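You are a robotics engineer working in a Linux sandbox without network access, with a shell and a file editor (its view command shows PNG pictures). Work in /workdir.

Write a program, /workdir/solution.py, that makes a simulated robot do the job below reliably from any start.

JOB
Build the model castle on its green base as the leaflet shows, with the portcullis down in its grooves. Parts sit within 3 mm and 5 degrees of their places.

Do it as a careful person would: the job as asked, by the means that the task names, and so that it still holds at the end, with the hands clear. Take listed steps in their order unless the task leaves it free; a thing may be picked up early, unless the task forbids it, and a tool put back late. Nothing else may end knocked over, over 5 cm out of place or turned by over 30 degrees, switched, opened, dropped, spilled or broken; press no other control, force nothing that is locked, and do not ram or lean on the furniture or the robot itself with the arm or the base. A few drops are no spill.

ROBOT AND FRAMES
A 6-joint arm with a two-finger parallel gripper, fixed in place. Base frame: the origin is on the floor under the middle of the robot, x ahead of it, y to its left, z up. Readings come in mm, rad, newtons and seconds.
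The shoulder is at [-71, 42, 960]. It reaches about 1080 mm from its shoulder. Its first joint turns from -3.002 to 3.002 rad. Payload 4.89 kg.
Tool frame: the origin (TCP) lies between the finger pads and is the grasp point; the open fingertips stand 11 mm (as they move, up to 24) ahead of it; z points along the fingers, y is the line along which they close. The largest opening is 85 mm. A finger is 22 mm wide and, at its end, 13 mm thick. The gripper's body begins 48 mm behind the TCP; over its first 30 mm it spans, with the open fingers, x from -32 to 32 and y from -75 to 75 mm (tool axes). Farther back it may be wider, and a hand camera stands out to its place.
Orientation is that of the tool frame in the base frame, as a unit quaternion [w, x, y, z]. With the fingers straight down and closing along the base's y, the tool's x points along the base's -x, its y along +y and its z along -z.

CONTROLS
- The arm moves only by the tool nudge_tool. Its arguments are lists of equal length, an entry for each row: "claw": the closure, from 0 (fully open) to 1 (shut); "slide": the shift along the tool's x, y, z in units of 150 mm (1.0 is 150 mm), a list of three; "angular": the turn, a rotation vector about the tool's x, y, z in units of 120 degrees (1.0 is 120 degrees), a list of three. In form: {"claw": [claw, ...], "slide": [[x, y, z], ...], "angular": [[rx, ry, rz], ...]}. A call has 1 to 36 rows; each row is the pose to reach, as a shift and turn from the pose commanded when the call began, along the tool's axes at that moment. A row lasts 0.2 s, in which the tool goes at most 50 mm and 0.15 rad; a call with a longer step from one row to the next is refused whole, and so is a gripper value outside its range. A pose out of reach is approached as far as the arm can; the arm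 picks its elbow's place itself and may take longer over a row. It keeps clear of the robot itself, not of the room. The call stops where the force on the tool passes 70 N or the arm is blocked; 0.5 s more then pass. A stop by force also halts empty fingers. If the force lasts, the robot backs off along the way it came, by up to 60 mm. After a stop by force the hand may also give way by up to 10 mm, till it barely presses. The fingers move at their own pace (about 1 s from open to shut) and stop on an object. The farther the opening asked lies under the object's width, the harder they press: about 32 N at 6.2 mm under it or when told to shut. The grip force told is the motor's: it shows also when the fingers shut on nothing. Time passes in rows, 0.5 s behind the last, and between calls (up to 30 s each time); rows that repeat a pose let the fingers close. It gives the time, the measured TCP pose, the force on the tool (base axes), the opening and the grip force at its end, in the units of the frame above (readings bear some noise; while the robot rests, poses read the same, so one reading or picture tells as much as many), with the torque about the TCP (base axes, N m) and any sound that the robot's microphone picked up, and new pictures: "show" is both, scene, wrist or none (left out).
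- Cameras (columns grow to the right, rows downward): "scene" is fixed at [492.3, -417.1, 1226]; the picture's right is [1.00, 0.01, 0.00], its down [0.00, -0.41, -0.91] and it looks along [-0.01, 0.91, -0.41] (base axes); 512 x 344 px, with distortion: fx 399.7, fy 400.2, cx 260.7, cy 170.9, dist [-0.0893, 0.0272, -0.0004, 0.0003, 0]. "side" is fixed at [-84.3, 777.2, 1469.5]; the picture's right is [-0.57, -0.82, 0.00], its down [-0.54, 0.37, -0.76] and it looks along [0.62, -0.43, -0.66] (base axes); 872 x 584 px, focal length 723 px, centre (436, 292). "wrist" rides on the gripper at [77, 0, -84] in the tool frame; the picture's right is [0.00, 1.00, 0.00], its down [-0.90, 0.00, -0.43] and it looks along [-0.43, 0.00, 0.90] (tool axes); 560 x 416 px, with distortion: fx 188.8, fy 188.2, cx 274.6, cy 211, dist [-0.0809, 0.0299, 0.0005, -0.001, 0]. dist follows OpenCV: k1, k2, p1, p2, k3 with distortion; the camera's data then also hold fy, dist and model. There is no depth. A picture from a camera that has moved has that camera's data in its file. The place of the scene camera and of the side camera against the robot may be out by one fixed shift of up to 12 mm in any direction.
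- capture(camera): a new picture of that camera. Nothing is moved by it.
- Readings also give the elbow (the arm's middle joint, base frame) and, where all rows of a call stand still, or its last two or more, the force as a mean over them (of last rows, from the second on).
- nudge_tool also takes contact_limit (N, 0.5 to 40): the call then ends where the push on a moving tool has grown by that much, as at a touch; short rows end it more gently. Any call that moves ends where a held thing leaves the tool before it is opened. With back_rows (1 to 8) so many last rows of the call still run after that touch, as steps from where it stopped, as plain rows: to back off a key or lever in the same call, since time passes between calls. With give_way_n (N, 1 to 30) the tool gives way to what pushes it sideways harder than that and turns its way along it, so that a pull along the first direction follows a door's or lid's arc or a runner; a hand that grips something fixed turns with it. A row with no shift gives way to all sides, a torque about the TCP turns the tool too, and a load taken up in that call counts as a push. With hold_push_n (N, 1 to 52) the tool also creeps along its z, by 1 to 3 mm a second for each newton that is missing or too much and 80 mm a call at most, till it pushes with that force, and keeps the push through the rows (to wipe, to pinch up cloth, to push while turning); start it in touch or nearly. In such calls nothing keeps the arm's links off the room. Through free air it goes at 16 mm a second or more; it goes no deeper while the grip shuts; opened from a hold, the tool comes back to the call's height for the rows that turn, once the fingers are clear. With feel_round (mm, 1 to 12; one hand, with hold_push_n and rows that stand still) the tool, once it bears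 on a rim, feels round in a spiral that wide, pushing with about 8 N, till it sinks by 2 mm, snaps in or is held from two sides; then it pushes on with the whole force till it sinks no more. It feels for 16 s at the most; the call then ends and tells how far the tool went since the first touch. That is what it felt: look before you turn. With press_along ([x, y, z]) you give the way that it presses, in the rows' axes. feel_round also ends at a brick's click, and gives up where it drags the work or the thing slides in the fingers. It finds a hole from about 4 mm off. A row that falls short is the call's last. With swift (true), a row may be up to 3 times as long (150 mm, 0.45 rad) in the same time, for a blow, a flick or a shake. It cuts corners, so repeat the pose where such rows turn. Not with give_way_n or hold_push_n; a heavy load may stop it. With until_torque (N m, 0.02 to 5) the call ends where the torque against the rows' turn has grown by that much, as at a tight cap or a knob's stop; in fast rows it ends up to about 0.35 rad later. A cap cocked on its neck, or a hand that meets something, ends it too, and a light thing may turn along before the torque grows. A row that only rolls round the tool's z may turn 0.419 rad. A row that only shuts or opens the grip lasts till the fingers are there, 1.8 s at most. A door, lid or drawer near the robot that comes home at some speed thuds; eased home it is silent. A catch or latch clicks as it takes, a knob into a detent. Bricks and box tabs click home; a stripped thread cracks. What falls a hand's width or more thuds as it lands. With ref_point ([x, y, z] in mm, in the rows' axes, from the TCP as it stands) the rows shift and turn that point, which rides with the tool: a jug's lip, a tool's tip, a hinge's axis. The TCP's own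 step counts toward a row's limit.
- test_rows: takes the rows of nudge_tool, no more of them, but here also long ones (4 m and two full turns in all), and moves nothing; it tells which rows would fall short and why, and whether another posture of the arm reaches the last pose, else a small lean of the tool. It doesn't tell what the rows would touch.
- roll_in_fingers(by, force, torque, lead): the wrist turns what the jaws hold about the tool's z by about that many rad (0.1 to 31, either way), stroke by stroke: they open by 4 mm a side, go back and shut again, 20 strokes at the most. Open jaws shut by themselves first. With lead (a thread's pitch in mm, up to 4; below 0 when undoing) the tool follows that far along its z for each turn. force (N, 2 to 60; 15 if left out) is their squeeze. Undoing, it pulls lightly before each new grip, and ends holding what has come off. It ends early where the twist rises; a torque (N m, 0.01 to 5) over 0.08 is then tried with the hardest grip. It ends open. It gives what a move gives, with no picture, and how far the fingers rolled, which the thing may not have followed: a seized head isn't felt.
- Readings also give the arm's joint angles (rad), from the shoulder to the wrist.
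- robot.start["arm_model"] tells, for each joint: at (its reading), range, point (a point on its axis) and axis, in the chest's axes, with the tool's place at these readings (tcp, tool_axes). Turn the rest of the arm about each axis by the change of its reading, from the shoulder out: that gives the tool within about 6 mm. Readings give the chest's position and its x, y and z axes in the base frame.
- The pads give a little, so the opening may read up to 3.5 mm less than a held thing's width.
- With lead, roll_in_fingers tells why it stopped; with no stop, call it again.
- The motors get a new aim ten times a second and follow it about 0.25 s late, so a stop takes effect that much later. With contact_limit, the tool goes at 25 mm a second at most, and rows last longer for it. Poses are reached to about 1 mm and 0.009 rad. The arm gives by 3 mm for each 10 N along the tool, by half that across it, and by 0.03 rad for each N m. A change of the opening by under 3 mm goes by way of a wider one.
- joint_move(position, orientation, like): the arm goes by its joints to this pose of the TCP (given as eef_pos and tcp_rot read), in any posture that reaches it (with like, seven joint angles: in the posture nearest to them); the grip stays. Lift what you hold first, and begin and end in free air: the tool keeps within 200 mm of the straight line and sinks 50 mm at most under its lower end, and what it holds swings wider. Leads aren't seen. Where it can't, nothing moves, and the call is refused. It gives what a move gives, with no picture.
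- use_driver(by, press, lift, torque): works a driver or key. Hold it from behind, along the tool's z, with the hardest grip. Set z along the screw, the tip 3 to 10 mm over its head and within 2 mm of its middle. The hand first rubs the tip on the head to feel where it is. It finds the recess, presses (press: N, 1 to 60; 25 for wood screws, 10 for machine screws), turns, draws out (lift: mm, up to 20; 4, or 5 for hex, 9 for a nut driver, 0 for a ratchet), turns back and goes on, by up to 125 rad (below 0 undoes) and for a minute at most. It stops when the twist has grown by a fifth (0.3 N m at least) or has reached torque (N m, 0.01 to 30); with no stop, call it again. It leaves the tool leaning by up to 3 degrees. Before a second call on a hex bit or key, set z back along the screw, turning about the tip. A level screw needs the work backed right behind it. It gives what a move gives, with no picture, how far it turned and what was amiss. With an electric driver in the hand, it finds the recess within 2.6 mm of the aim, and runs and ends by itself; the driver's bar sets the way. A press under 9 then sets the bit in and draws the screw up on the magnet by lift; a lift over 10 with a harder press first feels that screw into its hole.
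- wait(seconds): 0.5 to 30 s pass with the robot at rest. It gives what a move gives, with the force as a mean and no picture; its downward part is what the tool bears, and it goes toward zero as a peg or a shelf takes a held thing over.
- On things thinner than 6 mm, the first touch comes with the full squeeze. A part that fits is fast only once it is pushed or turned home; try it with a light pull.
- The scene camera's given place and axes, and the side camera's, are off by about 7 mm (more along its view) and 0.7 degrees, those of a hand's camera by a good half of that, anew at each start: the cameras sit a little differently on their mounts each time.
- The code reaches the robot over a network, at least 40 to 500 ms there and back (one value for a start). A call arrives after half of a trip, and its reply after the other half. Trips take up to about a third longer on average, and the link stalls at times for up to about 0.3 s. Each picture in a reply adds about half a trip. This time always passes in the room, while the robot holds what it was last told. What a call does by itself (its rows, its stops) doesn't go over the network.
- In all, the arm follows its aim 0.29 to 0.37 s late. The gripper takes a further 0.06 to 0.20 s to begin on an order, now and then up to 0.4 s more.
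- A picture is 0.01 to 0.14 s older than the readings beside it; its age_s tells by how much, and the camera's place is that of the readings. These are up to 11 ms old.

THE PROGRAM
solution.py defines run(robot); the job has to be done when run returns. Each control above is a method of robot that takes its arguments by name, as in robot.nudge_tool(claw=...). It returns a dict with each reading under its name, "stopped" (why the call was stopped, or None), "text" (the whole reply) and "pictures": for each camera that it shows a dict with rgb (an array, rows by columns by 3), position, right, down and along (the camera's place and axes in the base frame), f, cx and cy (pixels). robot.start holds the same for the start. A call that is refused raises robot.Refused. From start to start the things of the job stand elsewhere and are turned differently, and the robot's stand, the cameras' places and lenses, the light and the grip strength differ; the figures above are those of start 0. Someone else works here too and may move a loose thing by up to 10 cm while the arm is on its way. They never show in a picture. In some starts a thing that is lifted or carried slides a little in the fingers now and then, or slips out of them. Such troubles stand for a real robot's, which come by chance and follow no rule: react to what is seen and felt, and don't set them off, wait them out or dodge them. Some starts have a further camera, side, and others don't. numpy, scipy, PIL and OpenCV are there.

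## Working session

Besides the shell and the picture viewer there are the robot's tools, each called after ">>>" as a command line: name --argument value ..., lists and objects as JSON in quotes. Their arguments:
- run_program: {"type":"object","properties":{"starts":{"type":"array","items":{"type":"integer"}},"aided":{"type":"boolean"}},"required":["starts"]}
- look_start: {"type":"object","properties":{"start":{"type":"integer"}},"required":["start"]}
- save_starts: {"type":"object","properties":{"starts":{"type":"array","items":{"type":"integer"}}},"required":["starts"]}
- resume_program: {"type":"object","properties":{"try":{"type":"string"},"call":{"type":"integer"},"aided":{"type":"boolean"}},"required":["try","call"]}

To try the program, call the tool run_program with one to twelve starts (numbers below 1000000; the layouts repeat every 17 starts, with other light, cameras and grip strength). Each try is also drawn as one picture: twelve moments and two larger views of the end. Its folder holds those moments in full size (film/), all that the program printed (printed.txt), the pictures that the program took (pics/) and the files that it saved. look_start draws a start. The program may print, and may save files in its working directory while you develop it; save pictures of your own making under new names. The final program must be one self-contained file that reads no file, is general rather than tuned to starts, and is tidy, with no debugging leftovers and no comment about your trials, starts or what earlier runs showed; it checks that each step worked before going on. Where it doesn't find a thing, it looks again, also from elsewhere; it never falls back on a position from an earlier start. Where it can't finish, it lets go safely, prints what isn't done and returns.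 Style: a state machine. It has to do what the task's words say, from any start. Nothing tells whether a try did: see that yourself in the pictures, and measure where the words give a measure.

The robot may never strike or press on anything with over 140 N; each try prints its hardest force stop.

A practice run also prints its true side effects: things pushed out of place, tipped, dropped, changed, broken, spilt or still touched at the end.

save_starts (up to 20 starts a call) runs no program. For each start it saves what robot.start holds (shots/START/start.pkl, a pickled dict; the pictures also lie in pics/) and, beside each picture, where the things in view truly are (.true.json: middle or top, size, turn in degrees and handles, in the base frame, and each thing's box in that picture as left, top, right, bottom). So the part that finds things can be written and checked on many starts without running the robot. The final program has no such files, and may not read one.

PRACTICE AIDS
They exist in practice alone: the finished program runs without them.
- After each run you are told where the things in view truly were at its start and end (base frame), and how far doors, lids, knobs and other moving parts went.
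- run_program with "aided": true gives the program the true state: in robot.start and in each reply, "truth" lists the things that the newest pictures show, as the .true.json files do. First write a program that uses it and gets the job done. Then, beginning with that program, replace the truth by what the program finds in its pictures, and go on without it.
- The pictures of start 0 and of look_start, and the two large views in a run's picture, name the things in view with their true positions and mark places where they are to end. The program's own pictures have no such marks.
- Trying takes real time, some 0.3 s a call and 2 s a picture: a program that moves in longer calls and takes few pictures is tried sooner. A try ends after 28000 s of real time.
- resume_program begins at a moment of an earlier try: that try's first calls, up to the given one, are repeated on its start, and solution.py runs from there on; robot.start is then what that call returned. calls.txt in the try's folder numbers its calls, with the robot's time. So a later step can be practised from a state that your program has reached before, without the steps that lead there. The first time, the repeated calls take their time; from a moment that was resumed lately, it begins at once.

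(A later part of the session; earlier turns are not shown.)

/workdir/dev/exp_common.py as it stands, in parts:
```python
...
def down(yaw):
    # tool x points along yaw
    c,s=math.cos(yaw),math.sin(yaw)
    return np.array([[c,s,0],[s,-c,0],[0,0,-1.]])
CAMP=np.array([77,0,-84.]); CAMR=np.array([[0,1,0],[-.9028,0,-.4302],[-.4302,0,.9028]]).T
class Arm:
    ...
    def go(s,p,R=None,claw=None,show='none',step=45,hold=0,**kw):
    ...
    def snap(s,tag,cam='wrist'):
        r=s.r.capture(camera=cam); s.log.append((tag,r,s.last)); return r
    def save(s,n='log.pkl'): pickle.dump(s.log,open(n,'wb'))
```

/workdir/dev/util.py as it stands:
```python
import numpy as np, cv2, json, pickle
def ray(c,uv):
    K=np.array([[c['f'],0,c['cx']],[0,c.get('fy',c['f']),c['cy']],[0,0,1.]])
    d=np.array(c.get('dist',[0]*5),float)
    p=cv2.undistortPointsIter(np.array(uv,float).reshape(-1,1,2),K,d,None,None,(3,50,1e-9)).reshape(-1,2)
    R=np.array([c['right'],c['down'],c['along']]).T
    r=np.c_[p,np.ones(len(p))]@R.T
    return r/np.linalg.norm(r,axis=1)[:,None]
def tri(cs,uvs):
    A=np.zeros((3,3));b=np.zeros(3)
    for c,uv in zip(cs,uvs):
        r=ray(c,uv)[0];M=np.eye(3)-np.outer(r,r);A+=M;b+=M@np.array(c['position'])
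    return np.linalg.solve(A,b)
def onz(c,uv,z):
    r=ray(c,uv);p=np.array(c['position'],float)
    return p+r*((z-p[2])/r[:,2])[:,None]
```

View /workdir/runs/003_start0/film.png

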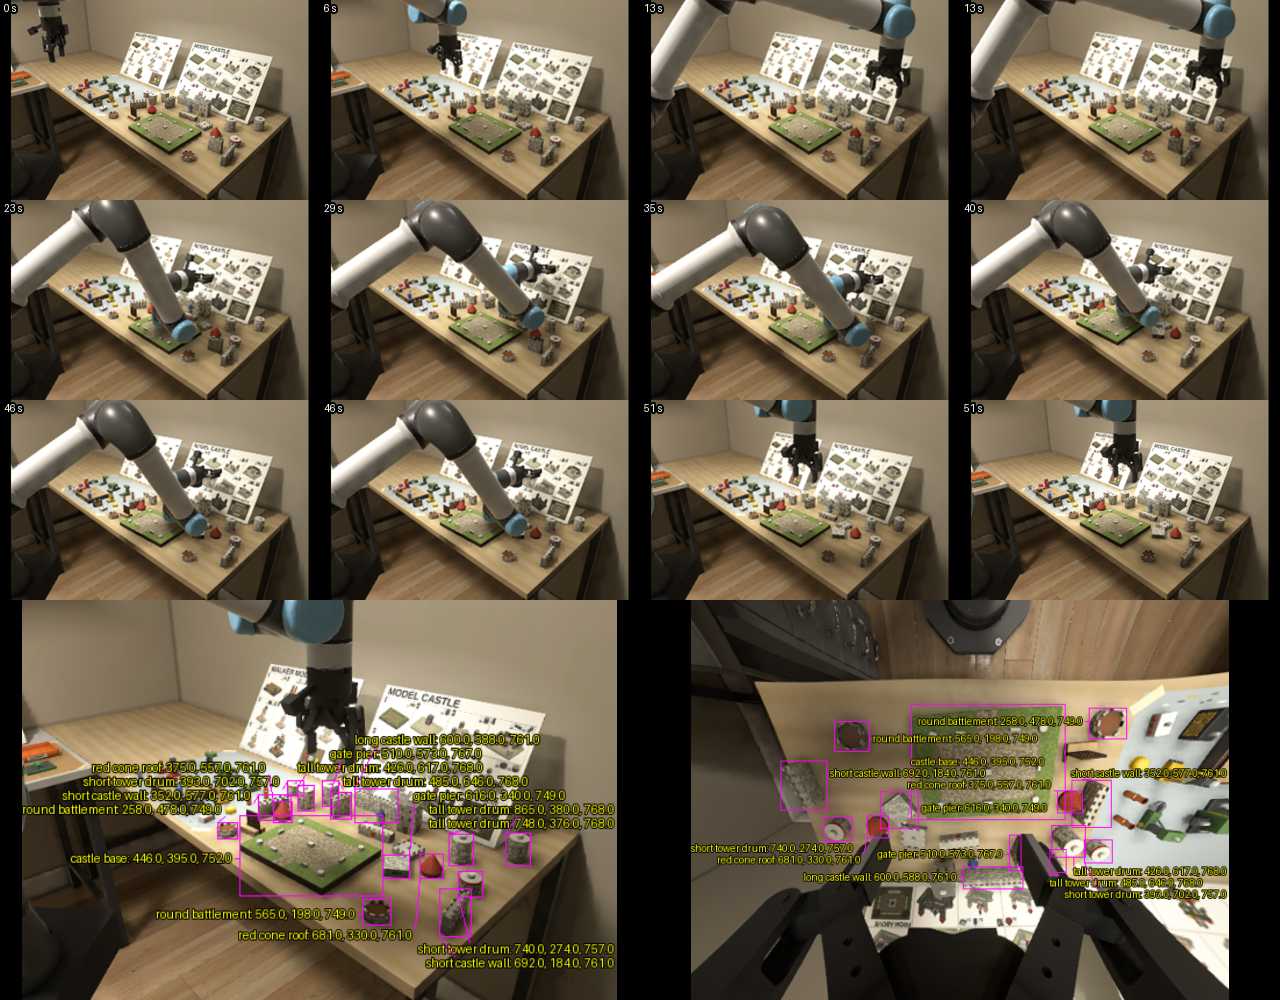

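```bash
cd /workdir/runs/003_start0; ls . pics film; cut -c1-260 printed.txt | head -60; head -5 calls.txt
```

```text
.:
calls.txt
film
film.png
log.pkl
pics
printed.txt
solution.py

film:
00_0s.png
01_6s.png
02_13s.png
03_13s.png
04_23s.png
05_29s.png
06_35s.png
07_40s.png
08_46s.png
09_46s.png
10_51s.png
11_51s.png

pics:
000_scene.json
000_scene.png
000_side.json
000_side.png
000_wrist.json
000_wrist.png
002_wrist.json
002_wrist.png
005_wrist.json
005_wrist.png
007_wrist.json
007_wrist.png
009_wrist.json
009_wrist.png
012_wrist.json
012_wrist.png
014_wrist.json
014_wrist.png
018_wrist.json
018_wrist.png
020_wrist.json
020_wrist.png
022_wrist.json
022_wrist.png
025_wrist.json
025_wrist.png
027_wrist.json
027_wrist.png
029_wrist.json
029_wrist.png
032_wrist.json
032_wrist.png
034_wrist.json
034_wrist.png
036_wrist.json
036_wrist.png
039_wrist.json
039_wrist.png
041_wrist.json
041_wrist.png
043_wrist.json
043_wrist.png
046_wrist.json
046_wrist.png
[{'name': 'castle base', 'centre': [484.0, 357.0, 752.0], 'size': [230.0, 180.0, 25.0], 'yaw': -45.0, 'tilt': 0, 'foot_top_z': [740.0, 765.0]}, {'name': 'tall tower drum', 'centre': [426.0, 617.0, 768.0], 'size': [40.0, 40.0, 57.0], 'yaw': 33.0, 'tilt': 0, 'fo
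go [498.1 371.1 970. ] err [-0.54 -0.14 -0.5 ] [ 0.15 -0.06  0.03] F [-0.3, -1.0, 0.9] w 85.1 None t 3.3 [0.468, 0.237, 0.0, 1.758, 1.997, 1.569, -0.321]
time: 3.3
eef_pos: [497.6, 371.0, 969.5]
tcp_rot: [0.001, -0.383, 0.924, 0.001]
ft_force: [-0.3, -1.0, 0.9]
mean force: [0.85, 0.14, -0.07]
wrist_torque: [0.0, 0.01, 0.01]
grip_width: 85.1
grasp_force: 0.2
joint angles: [0.468, 0.237, 0.0, 1.758, 1.997, 1.569, -0.321]
elbow: [144.6, 52.1, 1373.8]
joints allow a turn about the tool's z of: [3.316, -2.618]
chest position: [0.0, -0.2, 959.9]
chest axes: [[1.0, 0.0, 0.0], [0.0, 1.0, 0.0], [0.0, 0.0, 1.0]]
taken dict_keys(['stopped', 'text', 'taken', 'truth', 'pictures'])
go [335.5 533.8 940. ] err [-0.71 -1.08  0.  ] [ 0.15 -0.06  0.03] F [-0.4, 0.8, 0.3] w 85.1 None t 5.9 [0.869, 0.325, 0.0, 1.726, 2.053, 1.569, 0.082]
go [434.5 632.8 940. ] err [-0.9   0.33 -0.1 ] [ 0.15 -0.06  0.03] F [0.1, -0.1, -0.8] w 85.1 None t 8.0 [0.853, 0.628, 0.0, 1.26, 1.89, 1.569, 0.066]
go [597.1 470.1 940. ] err [-0.44  0.16 -0.7 ] [ 0.15 -0.06  0.03] F [0.0, -0.4, -1.1] w 85.1 None t 10.6 [0.531, 0.579, 0.0, 1.344, 1.923, 1.569, -0.257]
go [759.8 307.5 940. ] err [-0.87 -1.   -0.1 ] [ 0.15 -0.06  0.03] F [0.2, 0.7, -0.5] w 85.1 None t 13.1 [0.236, 0.698, 0.0, 1.141, 1.84, 1.569, -0.552]
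go [660.8 208.5 940. ] err [-0.18  0.09  0.6 ] [ 0.15 -0.06  0.03] F [0.0, -0.1, -0.2] w 85.1 None t 15.2 [0.12, 0.403, 0.0, 1.611, 2.016, 1.569, -0.667]
go [484. 357. 970.] err [ 0.  -1.1 -0.6] [ 0.04 -0.11  0.03] F [-0.3, 0.0, 0.2] w 85.1 None t 17.4 [0.454, 0.194, 0.0, 1.815, 2.011, 1.571, -0.333]
[650.12905993 533.97518683 920.93603219]
go [650.1 534.  920.9] err [-3.73 -2.88  1.16] [-1.95 -1.7   2.7 ] F [0.5, -1.0, 0.4] w 85.1 None t 22.8 [0.447, 0.986, 0.0, 1.702, 4.168, 1.182, 3.061]
[610.53555993 706.84458683 946.57403219]
go [610.5 706.8 946.6] err [-10.94  -5.04  -7.67] [-3.04 -2.67  2.9 ] F [-0.1, 0.8, -0.5] w 85.1 None t 24.9 [0.735, 1.073, 0.0, 1.381, 3.937, 1.471, 3.061]
[681.54455993 636.86498683 946.56203219]
go [681.5 636.9 946.6] err [-8.24 -1.16 -2.36] [-2.54 -2.2   2.69] F [-0.5, -0.3, 0.4] w 85.1 None t 26.9 [0.581, 1.059, 0.0, 1.395, 3.937, 1.319, 3.061]
[752.55355993 566.88538683 946.55003219]
go [752.6 566.9 946.6] err [-5.45  2.21  2.15] [-2.07 -1.66  2.45] F [-0.2, -0.2, 0.5] w 85.1 None t 28.8 [0.435, 1.07, 0.0, 1.353, 3.901, 1.175, 3.06]
[823.56255993 496.90578683 946.53803219]
go [823.6 496.9 946.5] err [-2.46  5.79  7.26] [-2.07 -1.66  2.45] F [-0.4, -0.3, 0.3] w 85.1 None t 30.8 [0.298, 1.105, 0.0, 1.25, 3.826, 1.04, 3.046]
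[799.06255993 472.05578683 885.91803219]
go [799.1 472.1 885.9] err [ 9.74  5.44 57.08] [-1.75 -3.29  2.12] F [-0.3, -0.1, -0.1] w 85.1 stopped in row 4: the arm was blocked (forearm on something outside); the commanded pose is now the measured one t 33.0 [0.269, 1.1, 0.0, 1.325, 3.922, 1.014, 3.04]
[728.05355993 542.03538683 885.93003219]
go [728.1 542.  885.9] err [ 38.95 -29.14  38.27] [-1.53 -2.42  1.32] F [0.4, -0.4, -1.2] w 85.1 stopped in row 4: the arm was blocked (forearm on something outside); the commanded pose is now the measured one t 34.5 [0.347, 1.098, 0.0, 1.395, 3.985, 1.107, 3.
[657.04455993 612.01498683 885.94203219]
go [657.  612.  885.9] err [ 61.26 -55.31  28.26] [-1.69 -2.49  0.97] F [0.7, 0.3, 0.4] w 85.1 stopped in row 4: the arm was blocked (forearm on something outside); the commanded pose is now the measured one t 36.0 [0.445, 1.096, 0.0, 1.442, 4.033, 1.211, 3.06
[586.03555993 681.99458683 885.95403219]
go [586. 682. 886.] err [ 87.46 -79.59  28.65] [-2.03 -2.99  0.48] F [0.6, 0.4, -0.1] w 85.1 stopped in row 4: the arm was blocked (forearm on something outside); the commanded pose is now the measured one t 37.5 [0.548, 1.091, 0.0, 1.457, 4.049, 1.323, 3.061]
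[568.53555993 664.24458683 842.65403219]
go [568.5 664.2 842.7] err [ 93.26 -55.64  87.15] [-1.6  -4.05  0.28] F [-0.6, 0.2, -0.6] w 85.1 stopped in row 3: the arm was blocked (forearm on something outside); the commanded pose is now the measured one t 39.6 [0.571, 1.068, 0.0, 1.473, 4.06, 1.347, 3.0
[639.54455993 594.26498683 842.64203219]
go [639.5 594.3 842.6] err [16.56 11.74 90.36] [-1.41 -4.49  0.29] F [0.0, -0.3, 0.6] w 85.1 stopped in row 3: the arm was blocked (forearm on something outside); the commanded pose is now the measured one t 41.7 [0.571, 1.058, 0.0, 1.492, 4.077, 1.347, 3.06]
[710.55355993 524.28538683 842.63003219]
go [710.6 524.3 842.6] err [-39.65  60.41  86.47] [-1.31 -4.27  0.65] F [-0.4, 0.1, 0.6] w 85.1 stopped in row 3: the arm was blocked (forearm on something outside); the commanded pose is now the measured one t 43.8 [0.525, 1.059, 0.0, 1.506, 4.091, 1.295, 3.0
[781.56255993 454.30578683 842.61803219]
go [781.6 454.3 842.6] err [-95.36 108.69  91.28] [-0.8  -4.84  0.9 ] F [1.0, 0.2, 0.6] w 85.1 stopped in row 3: the arm was blocked (forearm on something outside); the commanded pose is now the measured one t 46.0 [0.478, 1.052, 0.0, 1.513, 4.105, 1.246, 3.06
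go [484. 357. 970.] err [-0.1 -0.2  0.5] [-0.15  0.06 -0.08] F [-0.4, 0.1, 0.4] w 85.1 None t 51.4 [0.456, 0.195, 0.0, 1.808, 2.002, 1.573, -0.328]
1 3.3 s nudge_tool
2 3.4 s capture
3 5.9 s nudge_tool
4 6.0 s capture
5 8.0 s nudge_tool
```

```bash
cd /workdir; cat > dev/rect.py <<'E'
from util import *
import glob,sys
def proj(c,P):
    K=np.array([[c['f'],0,c['cx']],[0,c.get('fy',c['f']),c['cy']],[0,0,1.]])
    R=np.array([c['right'],c['down'],c['along']])
    X=(P-np.array(c['position']))@R.T
    x=X[...,0]/X[...,2];y=X[...,1]/X[...,2];r2=x*x+y*y
    k1,k2,p1,p2,_=c.get('dist',[0]*5)
    f=1+k1*r2+k2*r2*r2
    xd=x*f+2*p1*x*y+p2*(r2+2*x*x); yd=y*f+p1*(r2+2*y*y)+2*p2*x*y
    return np.stack([K[0,0]*xd+K[0,2],K[1,1]*yd+K[1,2]],-1)
def load(p):
    c=json.load(open(p.replace('.png','.json')));c['bgr']=cv2.imread(p);return c
if __name__=='__main__':
    ims=[cv2.imread(f'../runs/003_start0/pics/{n:03d}_wrist.png') for n in [20,22,25,27,29,32]]
    ims=[cv2.resize(i[0:300,100:460],None,fx=2,fy=2,interpolation=cv2.INTER_CUBIC) for i in ims]
    cv2.imwrite('../v/a.png',np.vstack([np.hstack(ims[:3]),np.hstack(ims[3:])]))
E
cd dev; python3 rect.py
```

```text
(no output)
```

View /workdir/v/a.png

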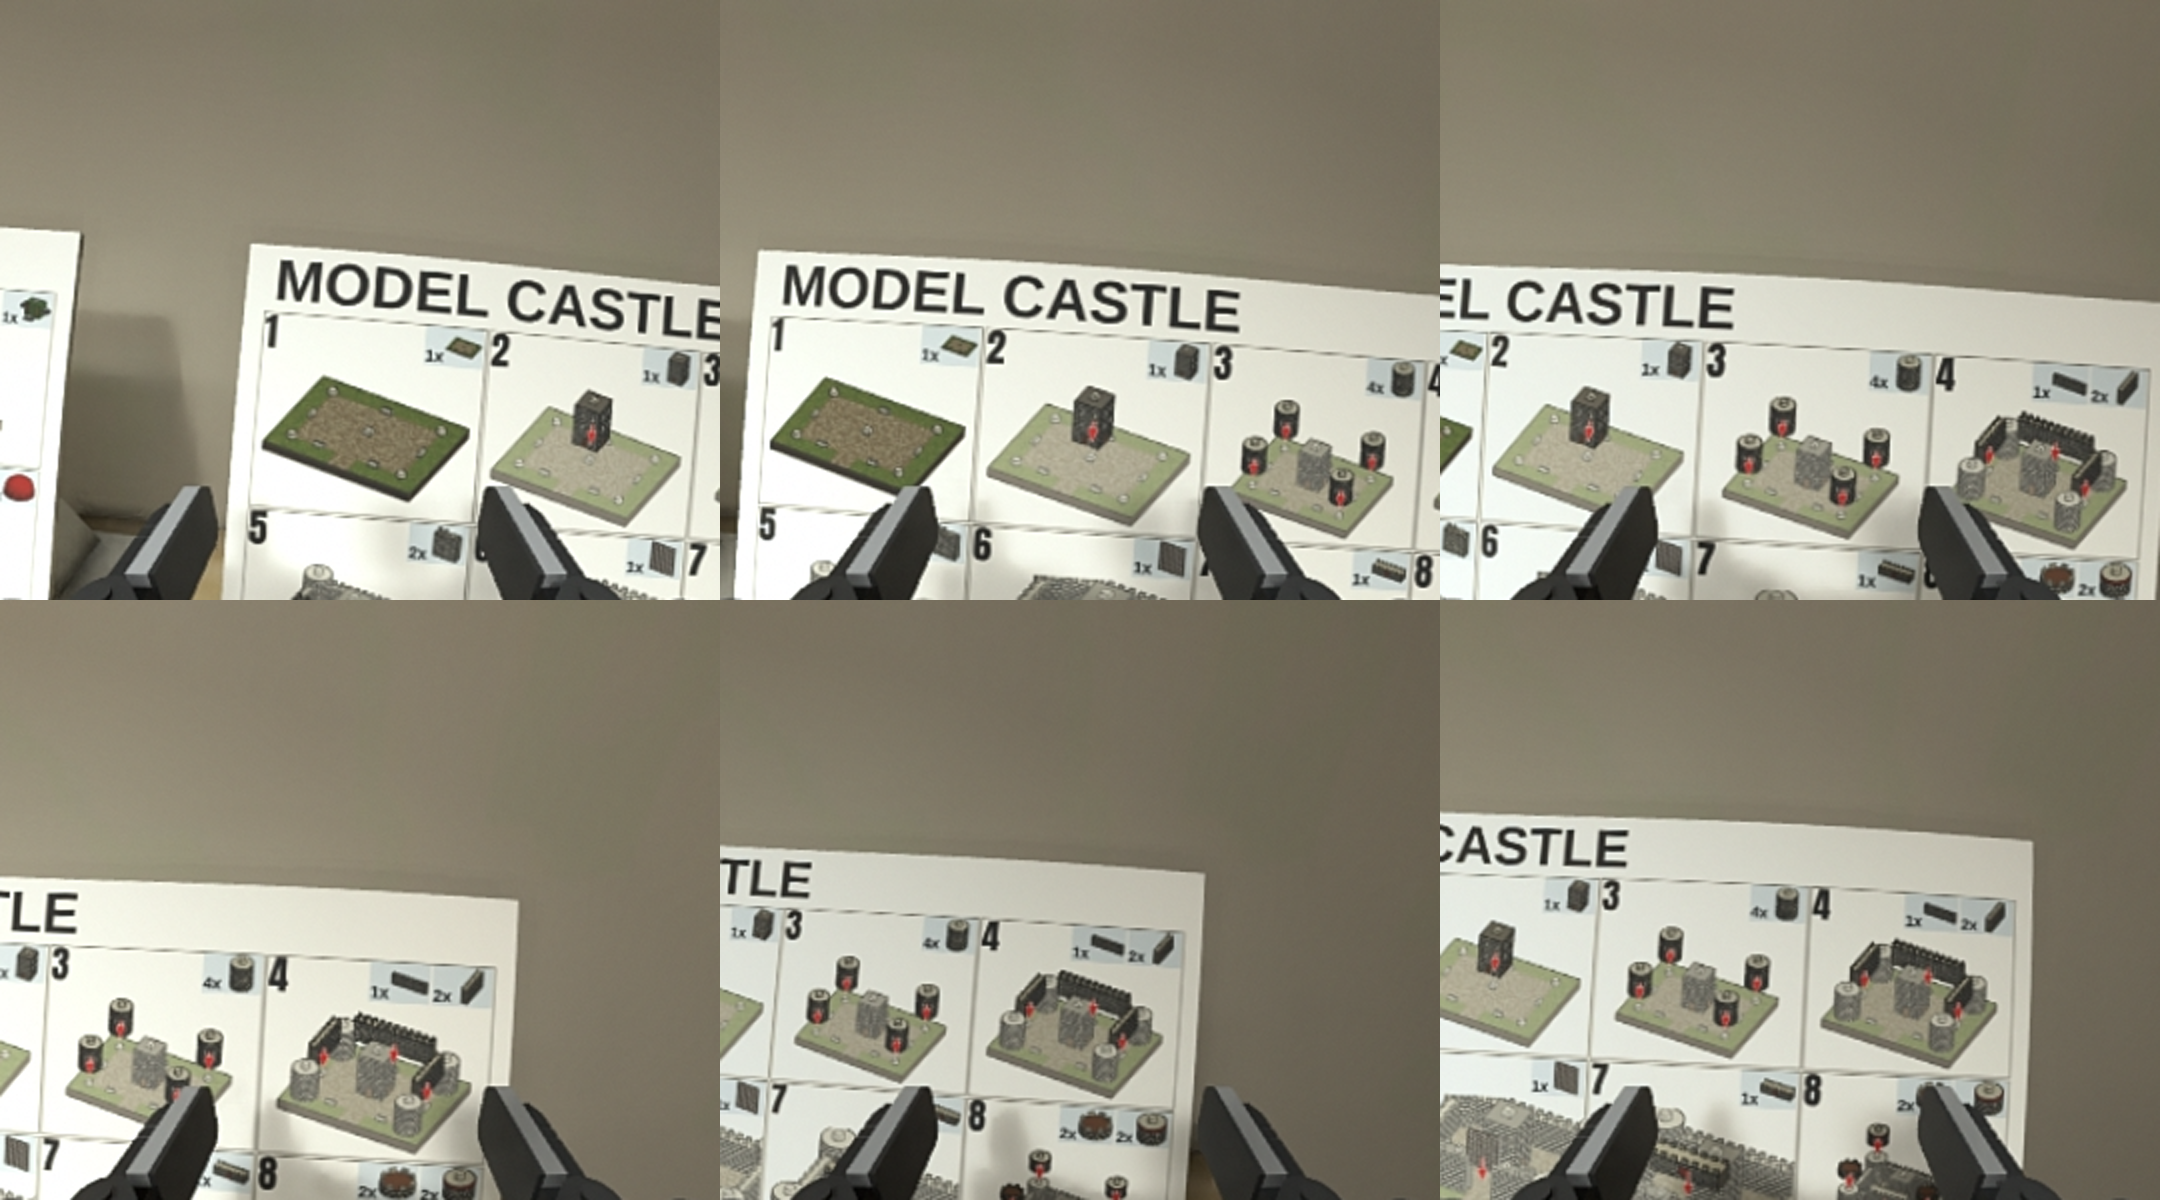

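```bash
cd /workdir; cat dev/exp_common.py > solution.py; cat >> solution.py <<'E'
def run(robot):
    a=Arm(robot)
    B=np.array([484,357,740.]); ex=np.array([.7071,-.7071,0]); ey=np.array([.7071,.7071,0]); ez=np.array([0,0,1.])
    R=down(math.radians(225))
    r=a.go(B+ez*230+ey*20,R,hold=2)
    C=np.array([728,613,872.]); n=np.array([-.606,-.615,.5]); up=np.array([.35,.355,.866]); rt=np.cross(up,n)
    Rc=np.array([-rt,up,-n]).T
    Rt=Rot.from_matrix(Rc@CAMR.T).as_matrix()
    Rt=Rot.from_rotvec(-rt*math.radians(8)).as_matrix()@Rt
    print(Rt)
    for d,pts in [(230,[(0,0)]),(140,[(-150,80),(-50,80),(50,80),(150,80),(150,0),(100,0),(50,0),(0,0),(-50,0),(-100,0),(-150,0),(-150,-70),(-100,-70),(-50,-70),(0,-70),(50,-70),(100,-70),(150,-70)])]:
        for u,v in pts:
            pc=C+rt*u+up*v+n*d
            p=pc-Rt@CAMP
            r=a.go(p,Rt,hold=2); a.snap('leaf')
            if r['stopped']: return
    a.go(B+ez*230,R)
    a.save()
E
```

```text
(no output)
```

>>> run_program --starts '[0]'

```text
start 0: the program ran to its end; ended at 41 s after 40 calls; force stops 0; side effects: none; picture: runs/004_start0/film.png
truly, at the start (base frame, mm): castle base middle [484.0, 357.0, 752.0], turned -45.0 degrees; tall tower drum middle [426.0, 617.0, 768.0], turned 33.0 degrees; tall tower drum middle [485.0, 646.0, 768.0], turned 38.0 degrees; tall tower drum middle [748.0, 376.0, 768.0], turned -28.0 degrees; tall tower drum middle [865.0, 380.0, 768.0], turned -141.0 degrees; short tower drum middle [393.0, 702.0, 757.0], turned 90.0 degrees; red cone roof middle [427.0, 527.0, 761.0], turned 54.0 degrees; round battlement middle [258.0, 478.0, 749.0], turned 45.0 degrees; short castle wall middle [361.0, 564.0, 761.0], turned -163.0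 degrees; gate pier middle [510.0, 573.0, 767.0], turned 31.0 degrees; short tower drum middle [740.0, 274.0, 757.0], turned -39.0 degrees; red cone roof middle [681.0, 330.0, 761.0], turned -146.0 degrees; round battlement middle [565.0, 198.0, 749.0], turned -162.0 degrees; short castle wall middle [693.0, 190.0, 761.0], turned 54.0 degrees; gate pier middle [662.0, 240.0, 767.0], turned -34.0 degrees; long castle wall middle [600.0, 588.0, 761.0], turned 138.0 degrees
truly, at the end (base frame, mm): castle base middle [484.0, 357.0, 752.0], turned -45.0 degrees; tall tower drum middle [426.0, 617.0, 768.0], turned 33.0 degrees; tall tower drum middle [485.0, 646.0, 768.0], turned 38.0 degrees; tall tower drum middle [748.0, 376.0, 768.0], turned -28.0 degrees; tall tower drum middle [865.0, 380.0, 768.0], turned -141.0 degrees; short tower drum middle [393.0, 702.0, 757.0], turned 90.0 degrees; red cone roof middle [427.0, 527.0, 761.0], turned 54.0 degrees; round battlement middle [258.0, 478.0, 749.0], turned 45.0 degrees; short castle wall middle [361.0, 564.0, 761.0], turned -163.0 degrees; gate pier middle [510.0, 573.0, 767.0], turned 31.0 degrees; short tower drum middle [740.0, 274.0, 757.0], turned -39.0 degrees; red cone roof middle [681.0, 330.0, 761.0], turned -146.0 degrees; round battlement middle [565.0, 198.0, 749.0], turned -162.0 degrees; short castle wall middle [693.0, 190.0, 761.0], turned 54.0 degrees; gate pier middle [662.0, 240.0, 767.0], turned -34.0 degrees; long castle wall middle [600.0, 588.0, 761.0], turned 138.0 degrees
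.1 [0.515, 0.93, 0.0, 0.819, 2.197, 1.447, -0.25]
go [852.4 526.1 970.5] err [ 0.43 -0.23  0.07] [ 0.02  0.1  -0.07] F [0.0, -0.1, -0.2] w 85.1 None t 14.0 [0.4, 0.99, 0.0, 0.705, 2.126, 1.398, -0.353]
go [824.4 497.7 901.2] err [ 0.33  0.07 -0.05] [ 0.06 -0.   -0.08] F [-0.2, -0.1, 0.2] w 85.1 None t 15.8 [0.38, 0.923, 0.0, 1.014, 2.367, 1.391, -0.372]
go [788.9 532.7 901.3] err [0.03 0.68 0.35] [-0.04 -0.04 -0.1 ] F [-0.6, 0.7, 0.0] w 85.1 None t 17.5 [0.442, 0.897, 0.0, 1.065, 2.4, 1.415, -0.316]
go [753.4 567.7 901.3] err [-0.06  0.29 -0.16] [-0.01  0.09  0.04] F [0.9, 0.9, -0.5] w 85.1 None t 19.3 [0.501, 0.88, 0.0, 1.101, 2.428, 1.442, -0.262]
go [717.9 602.7 901.3] err [-0.46  0.2  -0.07] [ 0.02  0.1  -0.07] F [-0.4, -0.7, 0.9] w 85.1 None t 21.1 [0.564, 0.871, 0.0, 1.121, 2.443, 1.468, -0.204]
go [682.4 637.7 901.3] err [-0.35  0.21  0.03] [-0.11  0.05  0.01] F [-0.2, 0.4, 0.2] w 85.1 None t 22.8 [0.627, 0.867, 0.0, 1.127, 2.452, 1.496, -0.148]
go [646.8 672.7 901.3] err [-0.45 -0.18 -0.58] [ 0.02  0.1  -0.07] F [0.5, -0.5, 0.5] w 85.1 None t 24.6 [0.691, 0.873, 0.0, 1.119, 2.454, 1.525, -0.091]
go [611.3 707.7 901.3] err [-0.84 -0.17 -0.08] [ 0.03 -0.01  0.03] F [-1.0, 0.2, -0.4] w 85.1 None t 26.3 [0.754, 0.885, 0.0, 1.098, 2.445, 1.553, -0.033]
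go [586.8 682.8 840.7] err [-0.94  0.38 -0.26] [ 0.06 -0.   -0.08] F [-1.2, -0.2, 0.2] w 85.1 None t 28.1 [0.754, 0.881, 0.0, 1.281, 2.625, 1.553, -0.033]
go [622.3 647.8 840.7] err [-0.15 -0.03 -0.06] [ 0.02  0.1  -0.07] F [0.1, 0.9, 0.7] w 85.1 None t 29.8 [0.686, 0.869, 0.0, 1.302, 2.632, 1.522, -0.094]
go [657.9 612.8 840.7] err [-0.15 -0.04 -0.15] [ 0.02  0.1  -0.07] F [0.3, 0.2, 0.9] w 85.1 None t 31.6 [0.618, 0.866, 0.0, 1.311, 2.632, 1.492, -0.155]
go [693.4 577.9 840.6] err [ 0.54 -0.45  0.05] [ 0.02  0.1  -0.07] F [-0.5, 0.9, -0.8] w 85.1 None t 33.3 [0.552, 0.867, 0.0, 1.304, 2.623, 1.463, -0.215]
go [728.9 542.9 840.6] err [-0.26  0.44  0.26] [ 0.02  0.1  -0.07] F [-0.4, 0.3, 0.1] w 85.1 None t 35.1 [0.489, 0.874, 0.0, 1.286, 2.606, 1.436, -0.274]
go [764.4 507.9 840.6] err [-0.47  0.33  0.47] [ 0.02  0.1  -0.07] F [0.6, 0.9, 0.0] w 85.1 None t 36.9 [0.424, 0.888, 0.0, 1.255, 2.58, 1.408, -0.332]
go [799.9 472.9 840.6] err [-0.87  0.02 -0.33] [ 0.02  0.1  -0.07] F [0.5, 0.0, 0.7] w 85.1 None t 38.6 [0.363, 0.911, 0.0, 1.211, 2.548, 1.384, -0.387]
go [484. 357. 970.] err [ 0.   0.2 -0.3] [ 0.28 -0.38  0.18] F [-0.3, 0.8, -0.4] w 85.1 None t 41.4 [0.456, 0.192, 0.0, 1.815, 2.016, 1.571, -0.333]
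```

```bash
cd /workdir; ls runs; ls runs/*/pics | tail -42 | tr '\n' ' '
```

```text
002_start1
003_start0
004_start0
000_side.json 000_side.png 000_wrist.json 000_wrist.png 004_wrist.json 004_wrist.png 006_wrist.json 006_wrist.png 008_wrist.json 008_wrist.png 011_wrist.json 011_wrist.png 013_wrist.json 013_wrist.png 015_wrist.json 015_wrist.png 018_wrist.json 018_wrist.png 020_wrist.json 020_wrist.png 022_wrist.json 022_wrist.png 025_wrist.json 025_wrist.png 027_wrist.json 027_wrist.png 029_wrist.json 029_wrist.png 032_wrist.json 032_wrist.png 034_wrist.json 034_wrist.png 036_wrist.json 036_wrist.png 039_wrist.json 039_wrist.png 041_wrist.json 041_wrist.png 043_wrist.json 043_wrist.png 046_wrist.json 046_wrist.png 
```

```bash
cd /workdir/dev; cat > leaf.py <<'E'
from rect import *
fs=sorted(glob.glob('../runs/004_start0/pics/*_wrist.png'))[1:]
C=np.array([728,613,872.]); n=np.array([-.606,-.615,.5]); up=np.array([.35,.355,.866]); rt=np.cross(up,n)
S=4
u,v=np.meshgrid(np.arange(-250,250,1/S),np.arange(180,-180,-1/S))
P=C+u[...,None]*rt+v[...,None]*up
outs=[]
for f in fs:
    c=load(f); m=proj(c,P).astype(np.float32)
    im=cv2.remap(c['bgr'],m,None,cv2.INTER_LANCZOS4)
    w=np.exp(-((m[...,0]-275)/70)**2-((m[...,1]-170)/60)**2).astype(np.float32)*(m[...,1]<235)
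    outs.append((im,w,(m[...,1]<235)&(m[...,1]>5)&(abs(m[...,0]-275)<200)))
sift=cv2.SIFT_create()
ref=outs[0][0]
def feats(im,mask=None):
    g=cv2.resize(cv2.cvtColor(im,cv2.COLOR_BGR2GRAY),None,fx=.5,fy=.5,interpolation=cv2.INTER_AREA)
    k,d=sift.detectAndCompute(g,None);return np.array([x.pt for x in k])*2,d
k0,d0=feats(ref)
al=[]
for im,w,mk in outs[1:]:
    k,d=feats(im)
    ms=[a for a,b in cv2.BFMatcher().knnMatch(d,d0,k=2) if a.distance<.8*b.distance]
    a=k[[m.queryIdx for m in ms]];b=k0[[m.trainIdx for m in ms]]
    ok=np.linalg.norm(a-b,axis=1)<80
    H,i=cv2.findHomography(a[ok],b[ok],cv2.RANSAC,3)
    print(i.sum())
    al.append((cv2.warpPerspective(im,H,im.shape[1::-1],flags=cv2.INTER_CUBIC),cv2.warpPerspective(w,H,im.shape[1::-1])))
acc=sum(i.astype(np.float32)*(w**2)[...,None] for i,w in al)/(sum(w**2 for i,w in al)+1e-12)[...,None]
acc=acc+1.2*(acc-cv2.GaussianBlur(acc,(0,0),3))
cv2.imwrite('../v/leaf.png',acc)
E
python3 leaf.py | tr '\n' ' '
```

```text
178 275 302 240 164 175 229 260 197 169 130 64 88 105 131 105 110 86 [ WARN:0@21.597] global loadsave.cpp:1063 imwrite_ Unsupported depth image for selected encoder is fallbacked to CV_8U.
```

View /workdir/v/leaf.png

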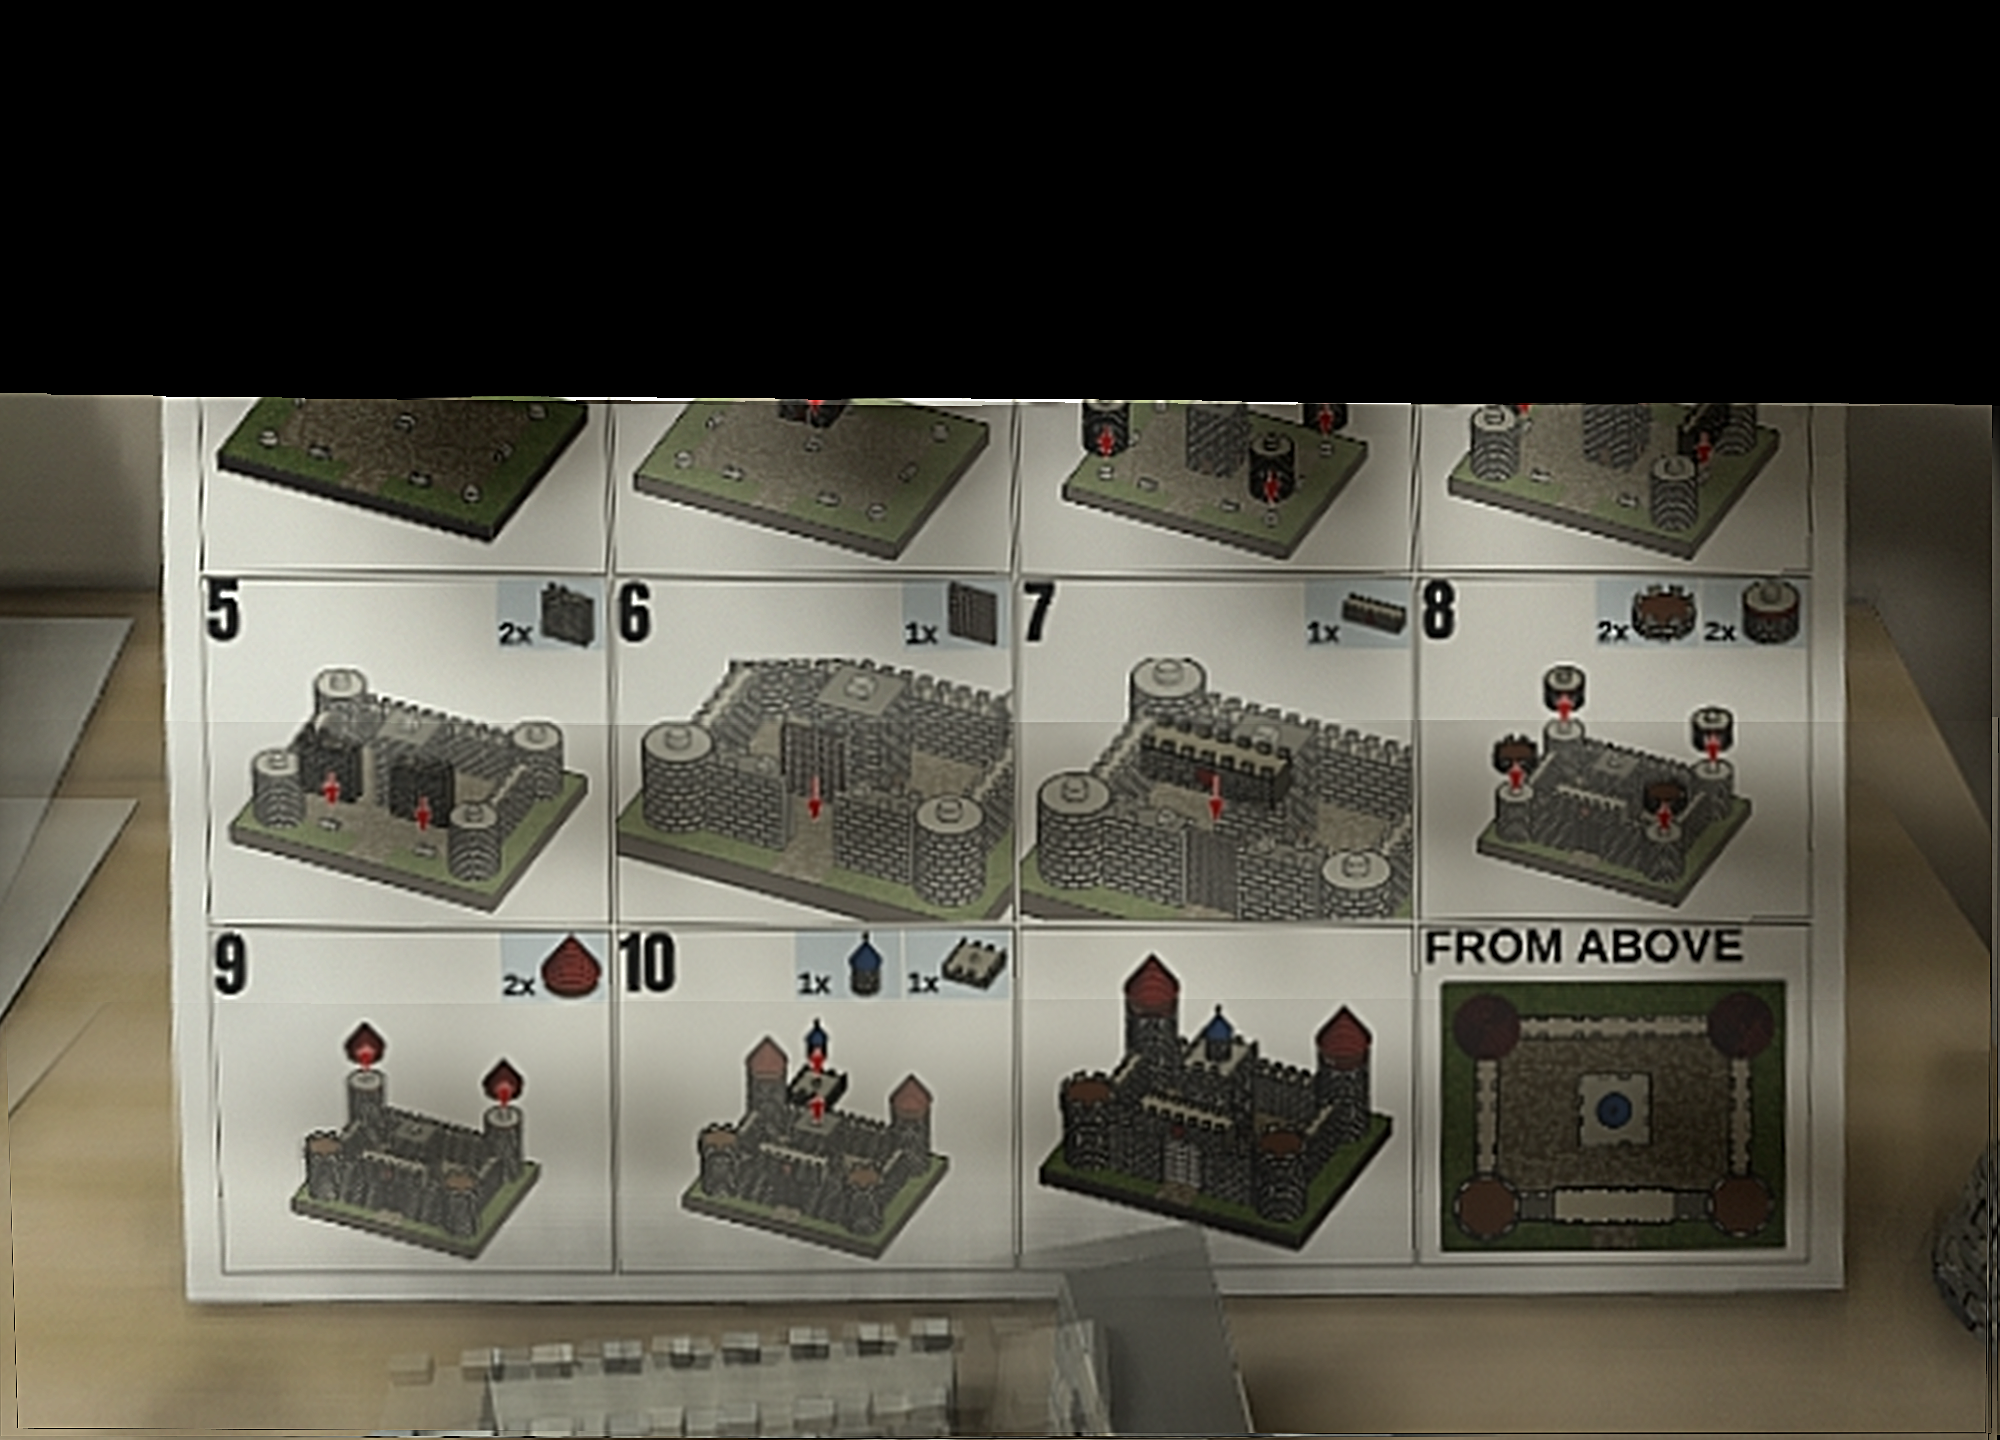

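```bash
cd /workdir/dev; cat > leafcmp.py <<'E'
from rect import *
ref=cv2.imread('../v/leaf.png'); ref=cv2.resize(ref,None,fx=.25,fy=.25,interpolation=cv2.INTER_AREA)
sift=cv2.SIFT_create(contrastThreshold=.02)
d=pickle.load(open('../shots/0/start.pkl','rb'))['pictures']
print(onz(d['side'],[(296,334),(367,310),(303,360),(343,352),(440,465)],740).round())
C0=np.array([728,613,872.]); n0=np.array([-.606,-.615,.5]); up0=np.array([.35,.355,.866]); rt0=np.cross(up0,n0)
k0,d0=sift.detectAndCompute(cv2.cvtColor(cv2.resize(ref,None,fx=2,fy=2),cv2.COLOR_BGR2GRAY),None)
outs=[]
for s in range(17):
    c=load(f'../shots/{s}/pics/000_side.png')
    b=[x for x in json.load(open(f'../shots/{s}/pics/000_side.true.json'))['things'] if x['name']=='castle base'][0]
    a=np.radians(-90+45 if s==13 else 0); R=np.array([[np.cos(a),-np.sin(a),0],[np.sin(a),np.cos(a),0],[0,0,1]])
    S=2
    u,v=np.meshgrid(np.arange(-300,300,1/S),np.arange(230,-230,-1/S))
    P=(C0-[484,357,752]+u[...,None]*rt0+v[...,None]*up0)@R.T+b['centre']
    im=cv2.remap(c['bgr'],proj(c,P).astype(np.float32),None,cv2.INTER_CUBIC)
    k,dd=sift.detectAndCompute(cv2.cvtColor(im,cv2.COLOR_BGR2GRAY),None)
    ms=[a for a,b in cv2.BFMatcher().knnMatch(d0,dd,k=2) if a.distance<.85*b.distance]
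    H,i=cv2.findHomography(np.array([k[m.trainIdx].pt for m in ms]),np.array([k0[m.queryIdx].pt for m in ms]),cv2.RANSAC,4)
    print(s,i.sum())
    o=cv2.warpPerspective(im,H,(1000,720)) if i.sum()>12 else im[100:820,100:1100]
    outs.append(cv2.resize(o[100:660,80:940],None,fx=.58,fy=.58,interpolation=cv2.INTER_AREA))
while len(outs)<20: outs.append(outs[0]*0)
cv2.imwrite('../v/a.png',np.vstack([np.hstack(outs[i*4:i*4+4]) for i in range(5)]))
E
python3 leafcmp.py | tr '\n' ' '
```

```text
[[646. 520. 740.]  [632. 409. 740.]  [594. 535. 740.]  [576. 482. 740.]  [343. 478. 740.]] 0 315 1 225 2 445 3 335 4 252 5 145 6 241 7 304 8 376 9 357 10 182 11 320 12 203 13 262 14 124 15 165 16 227 
```

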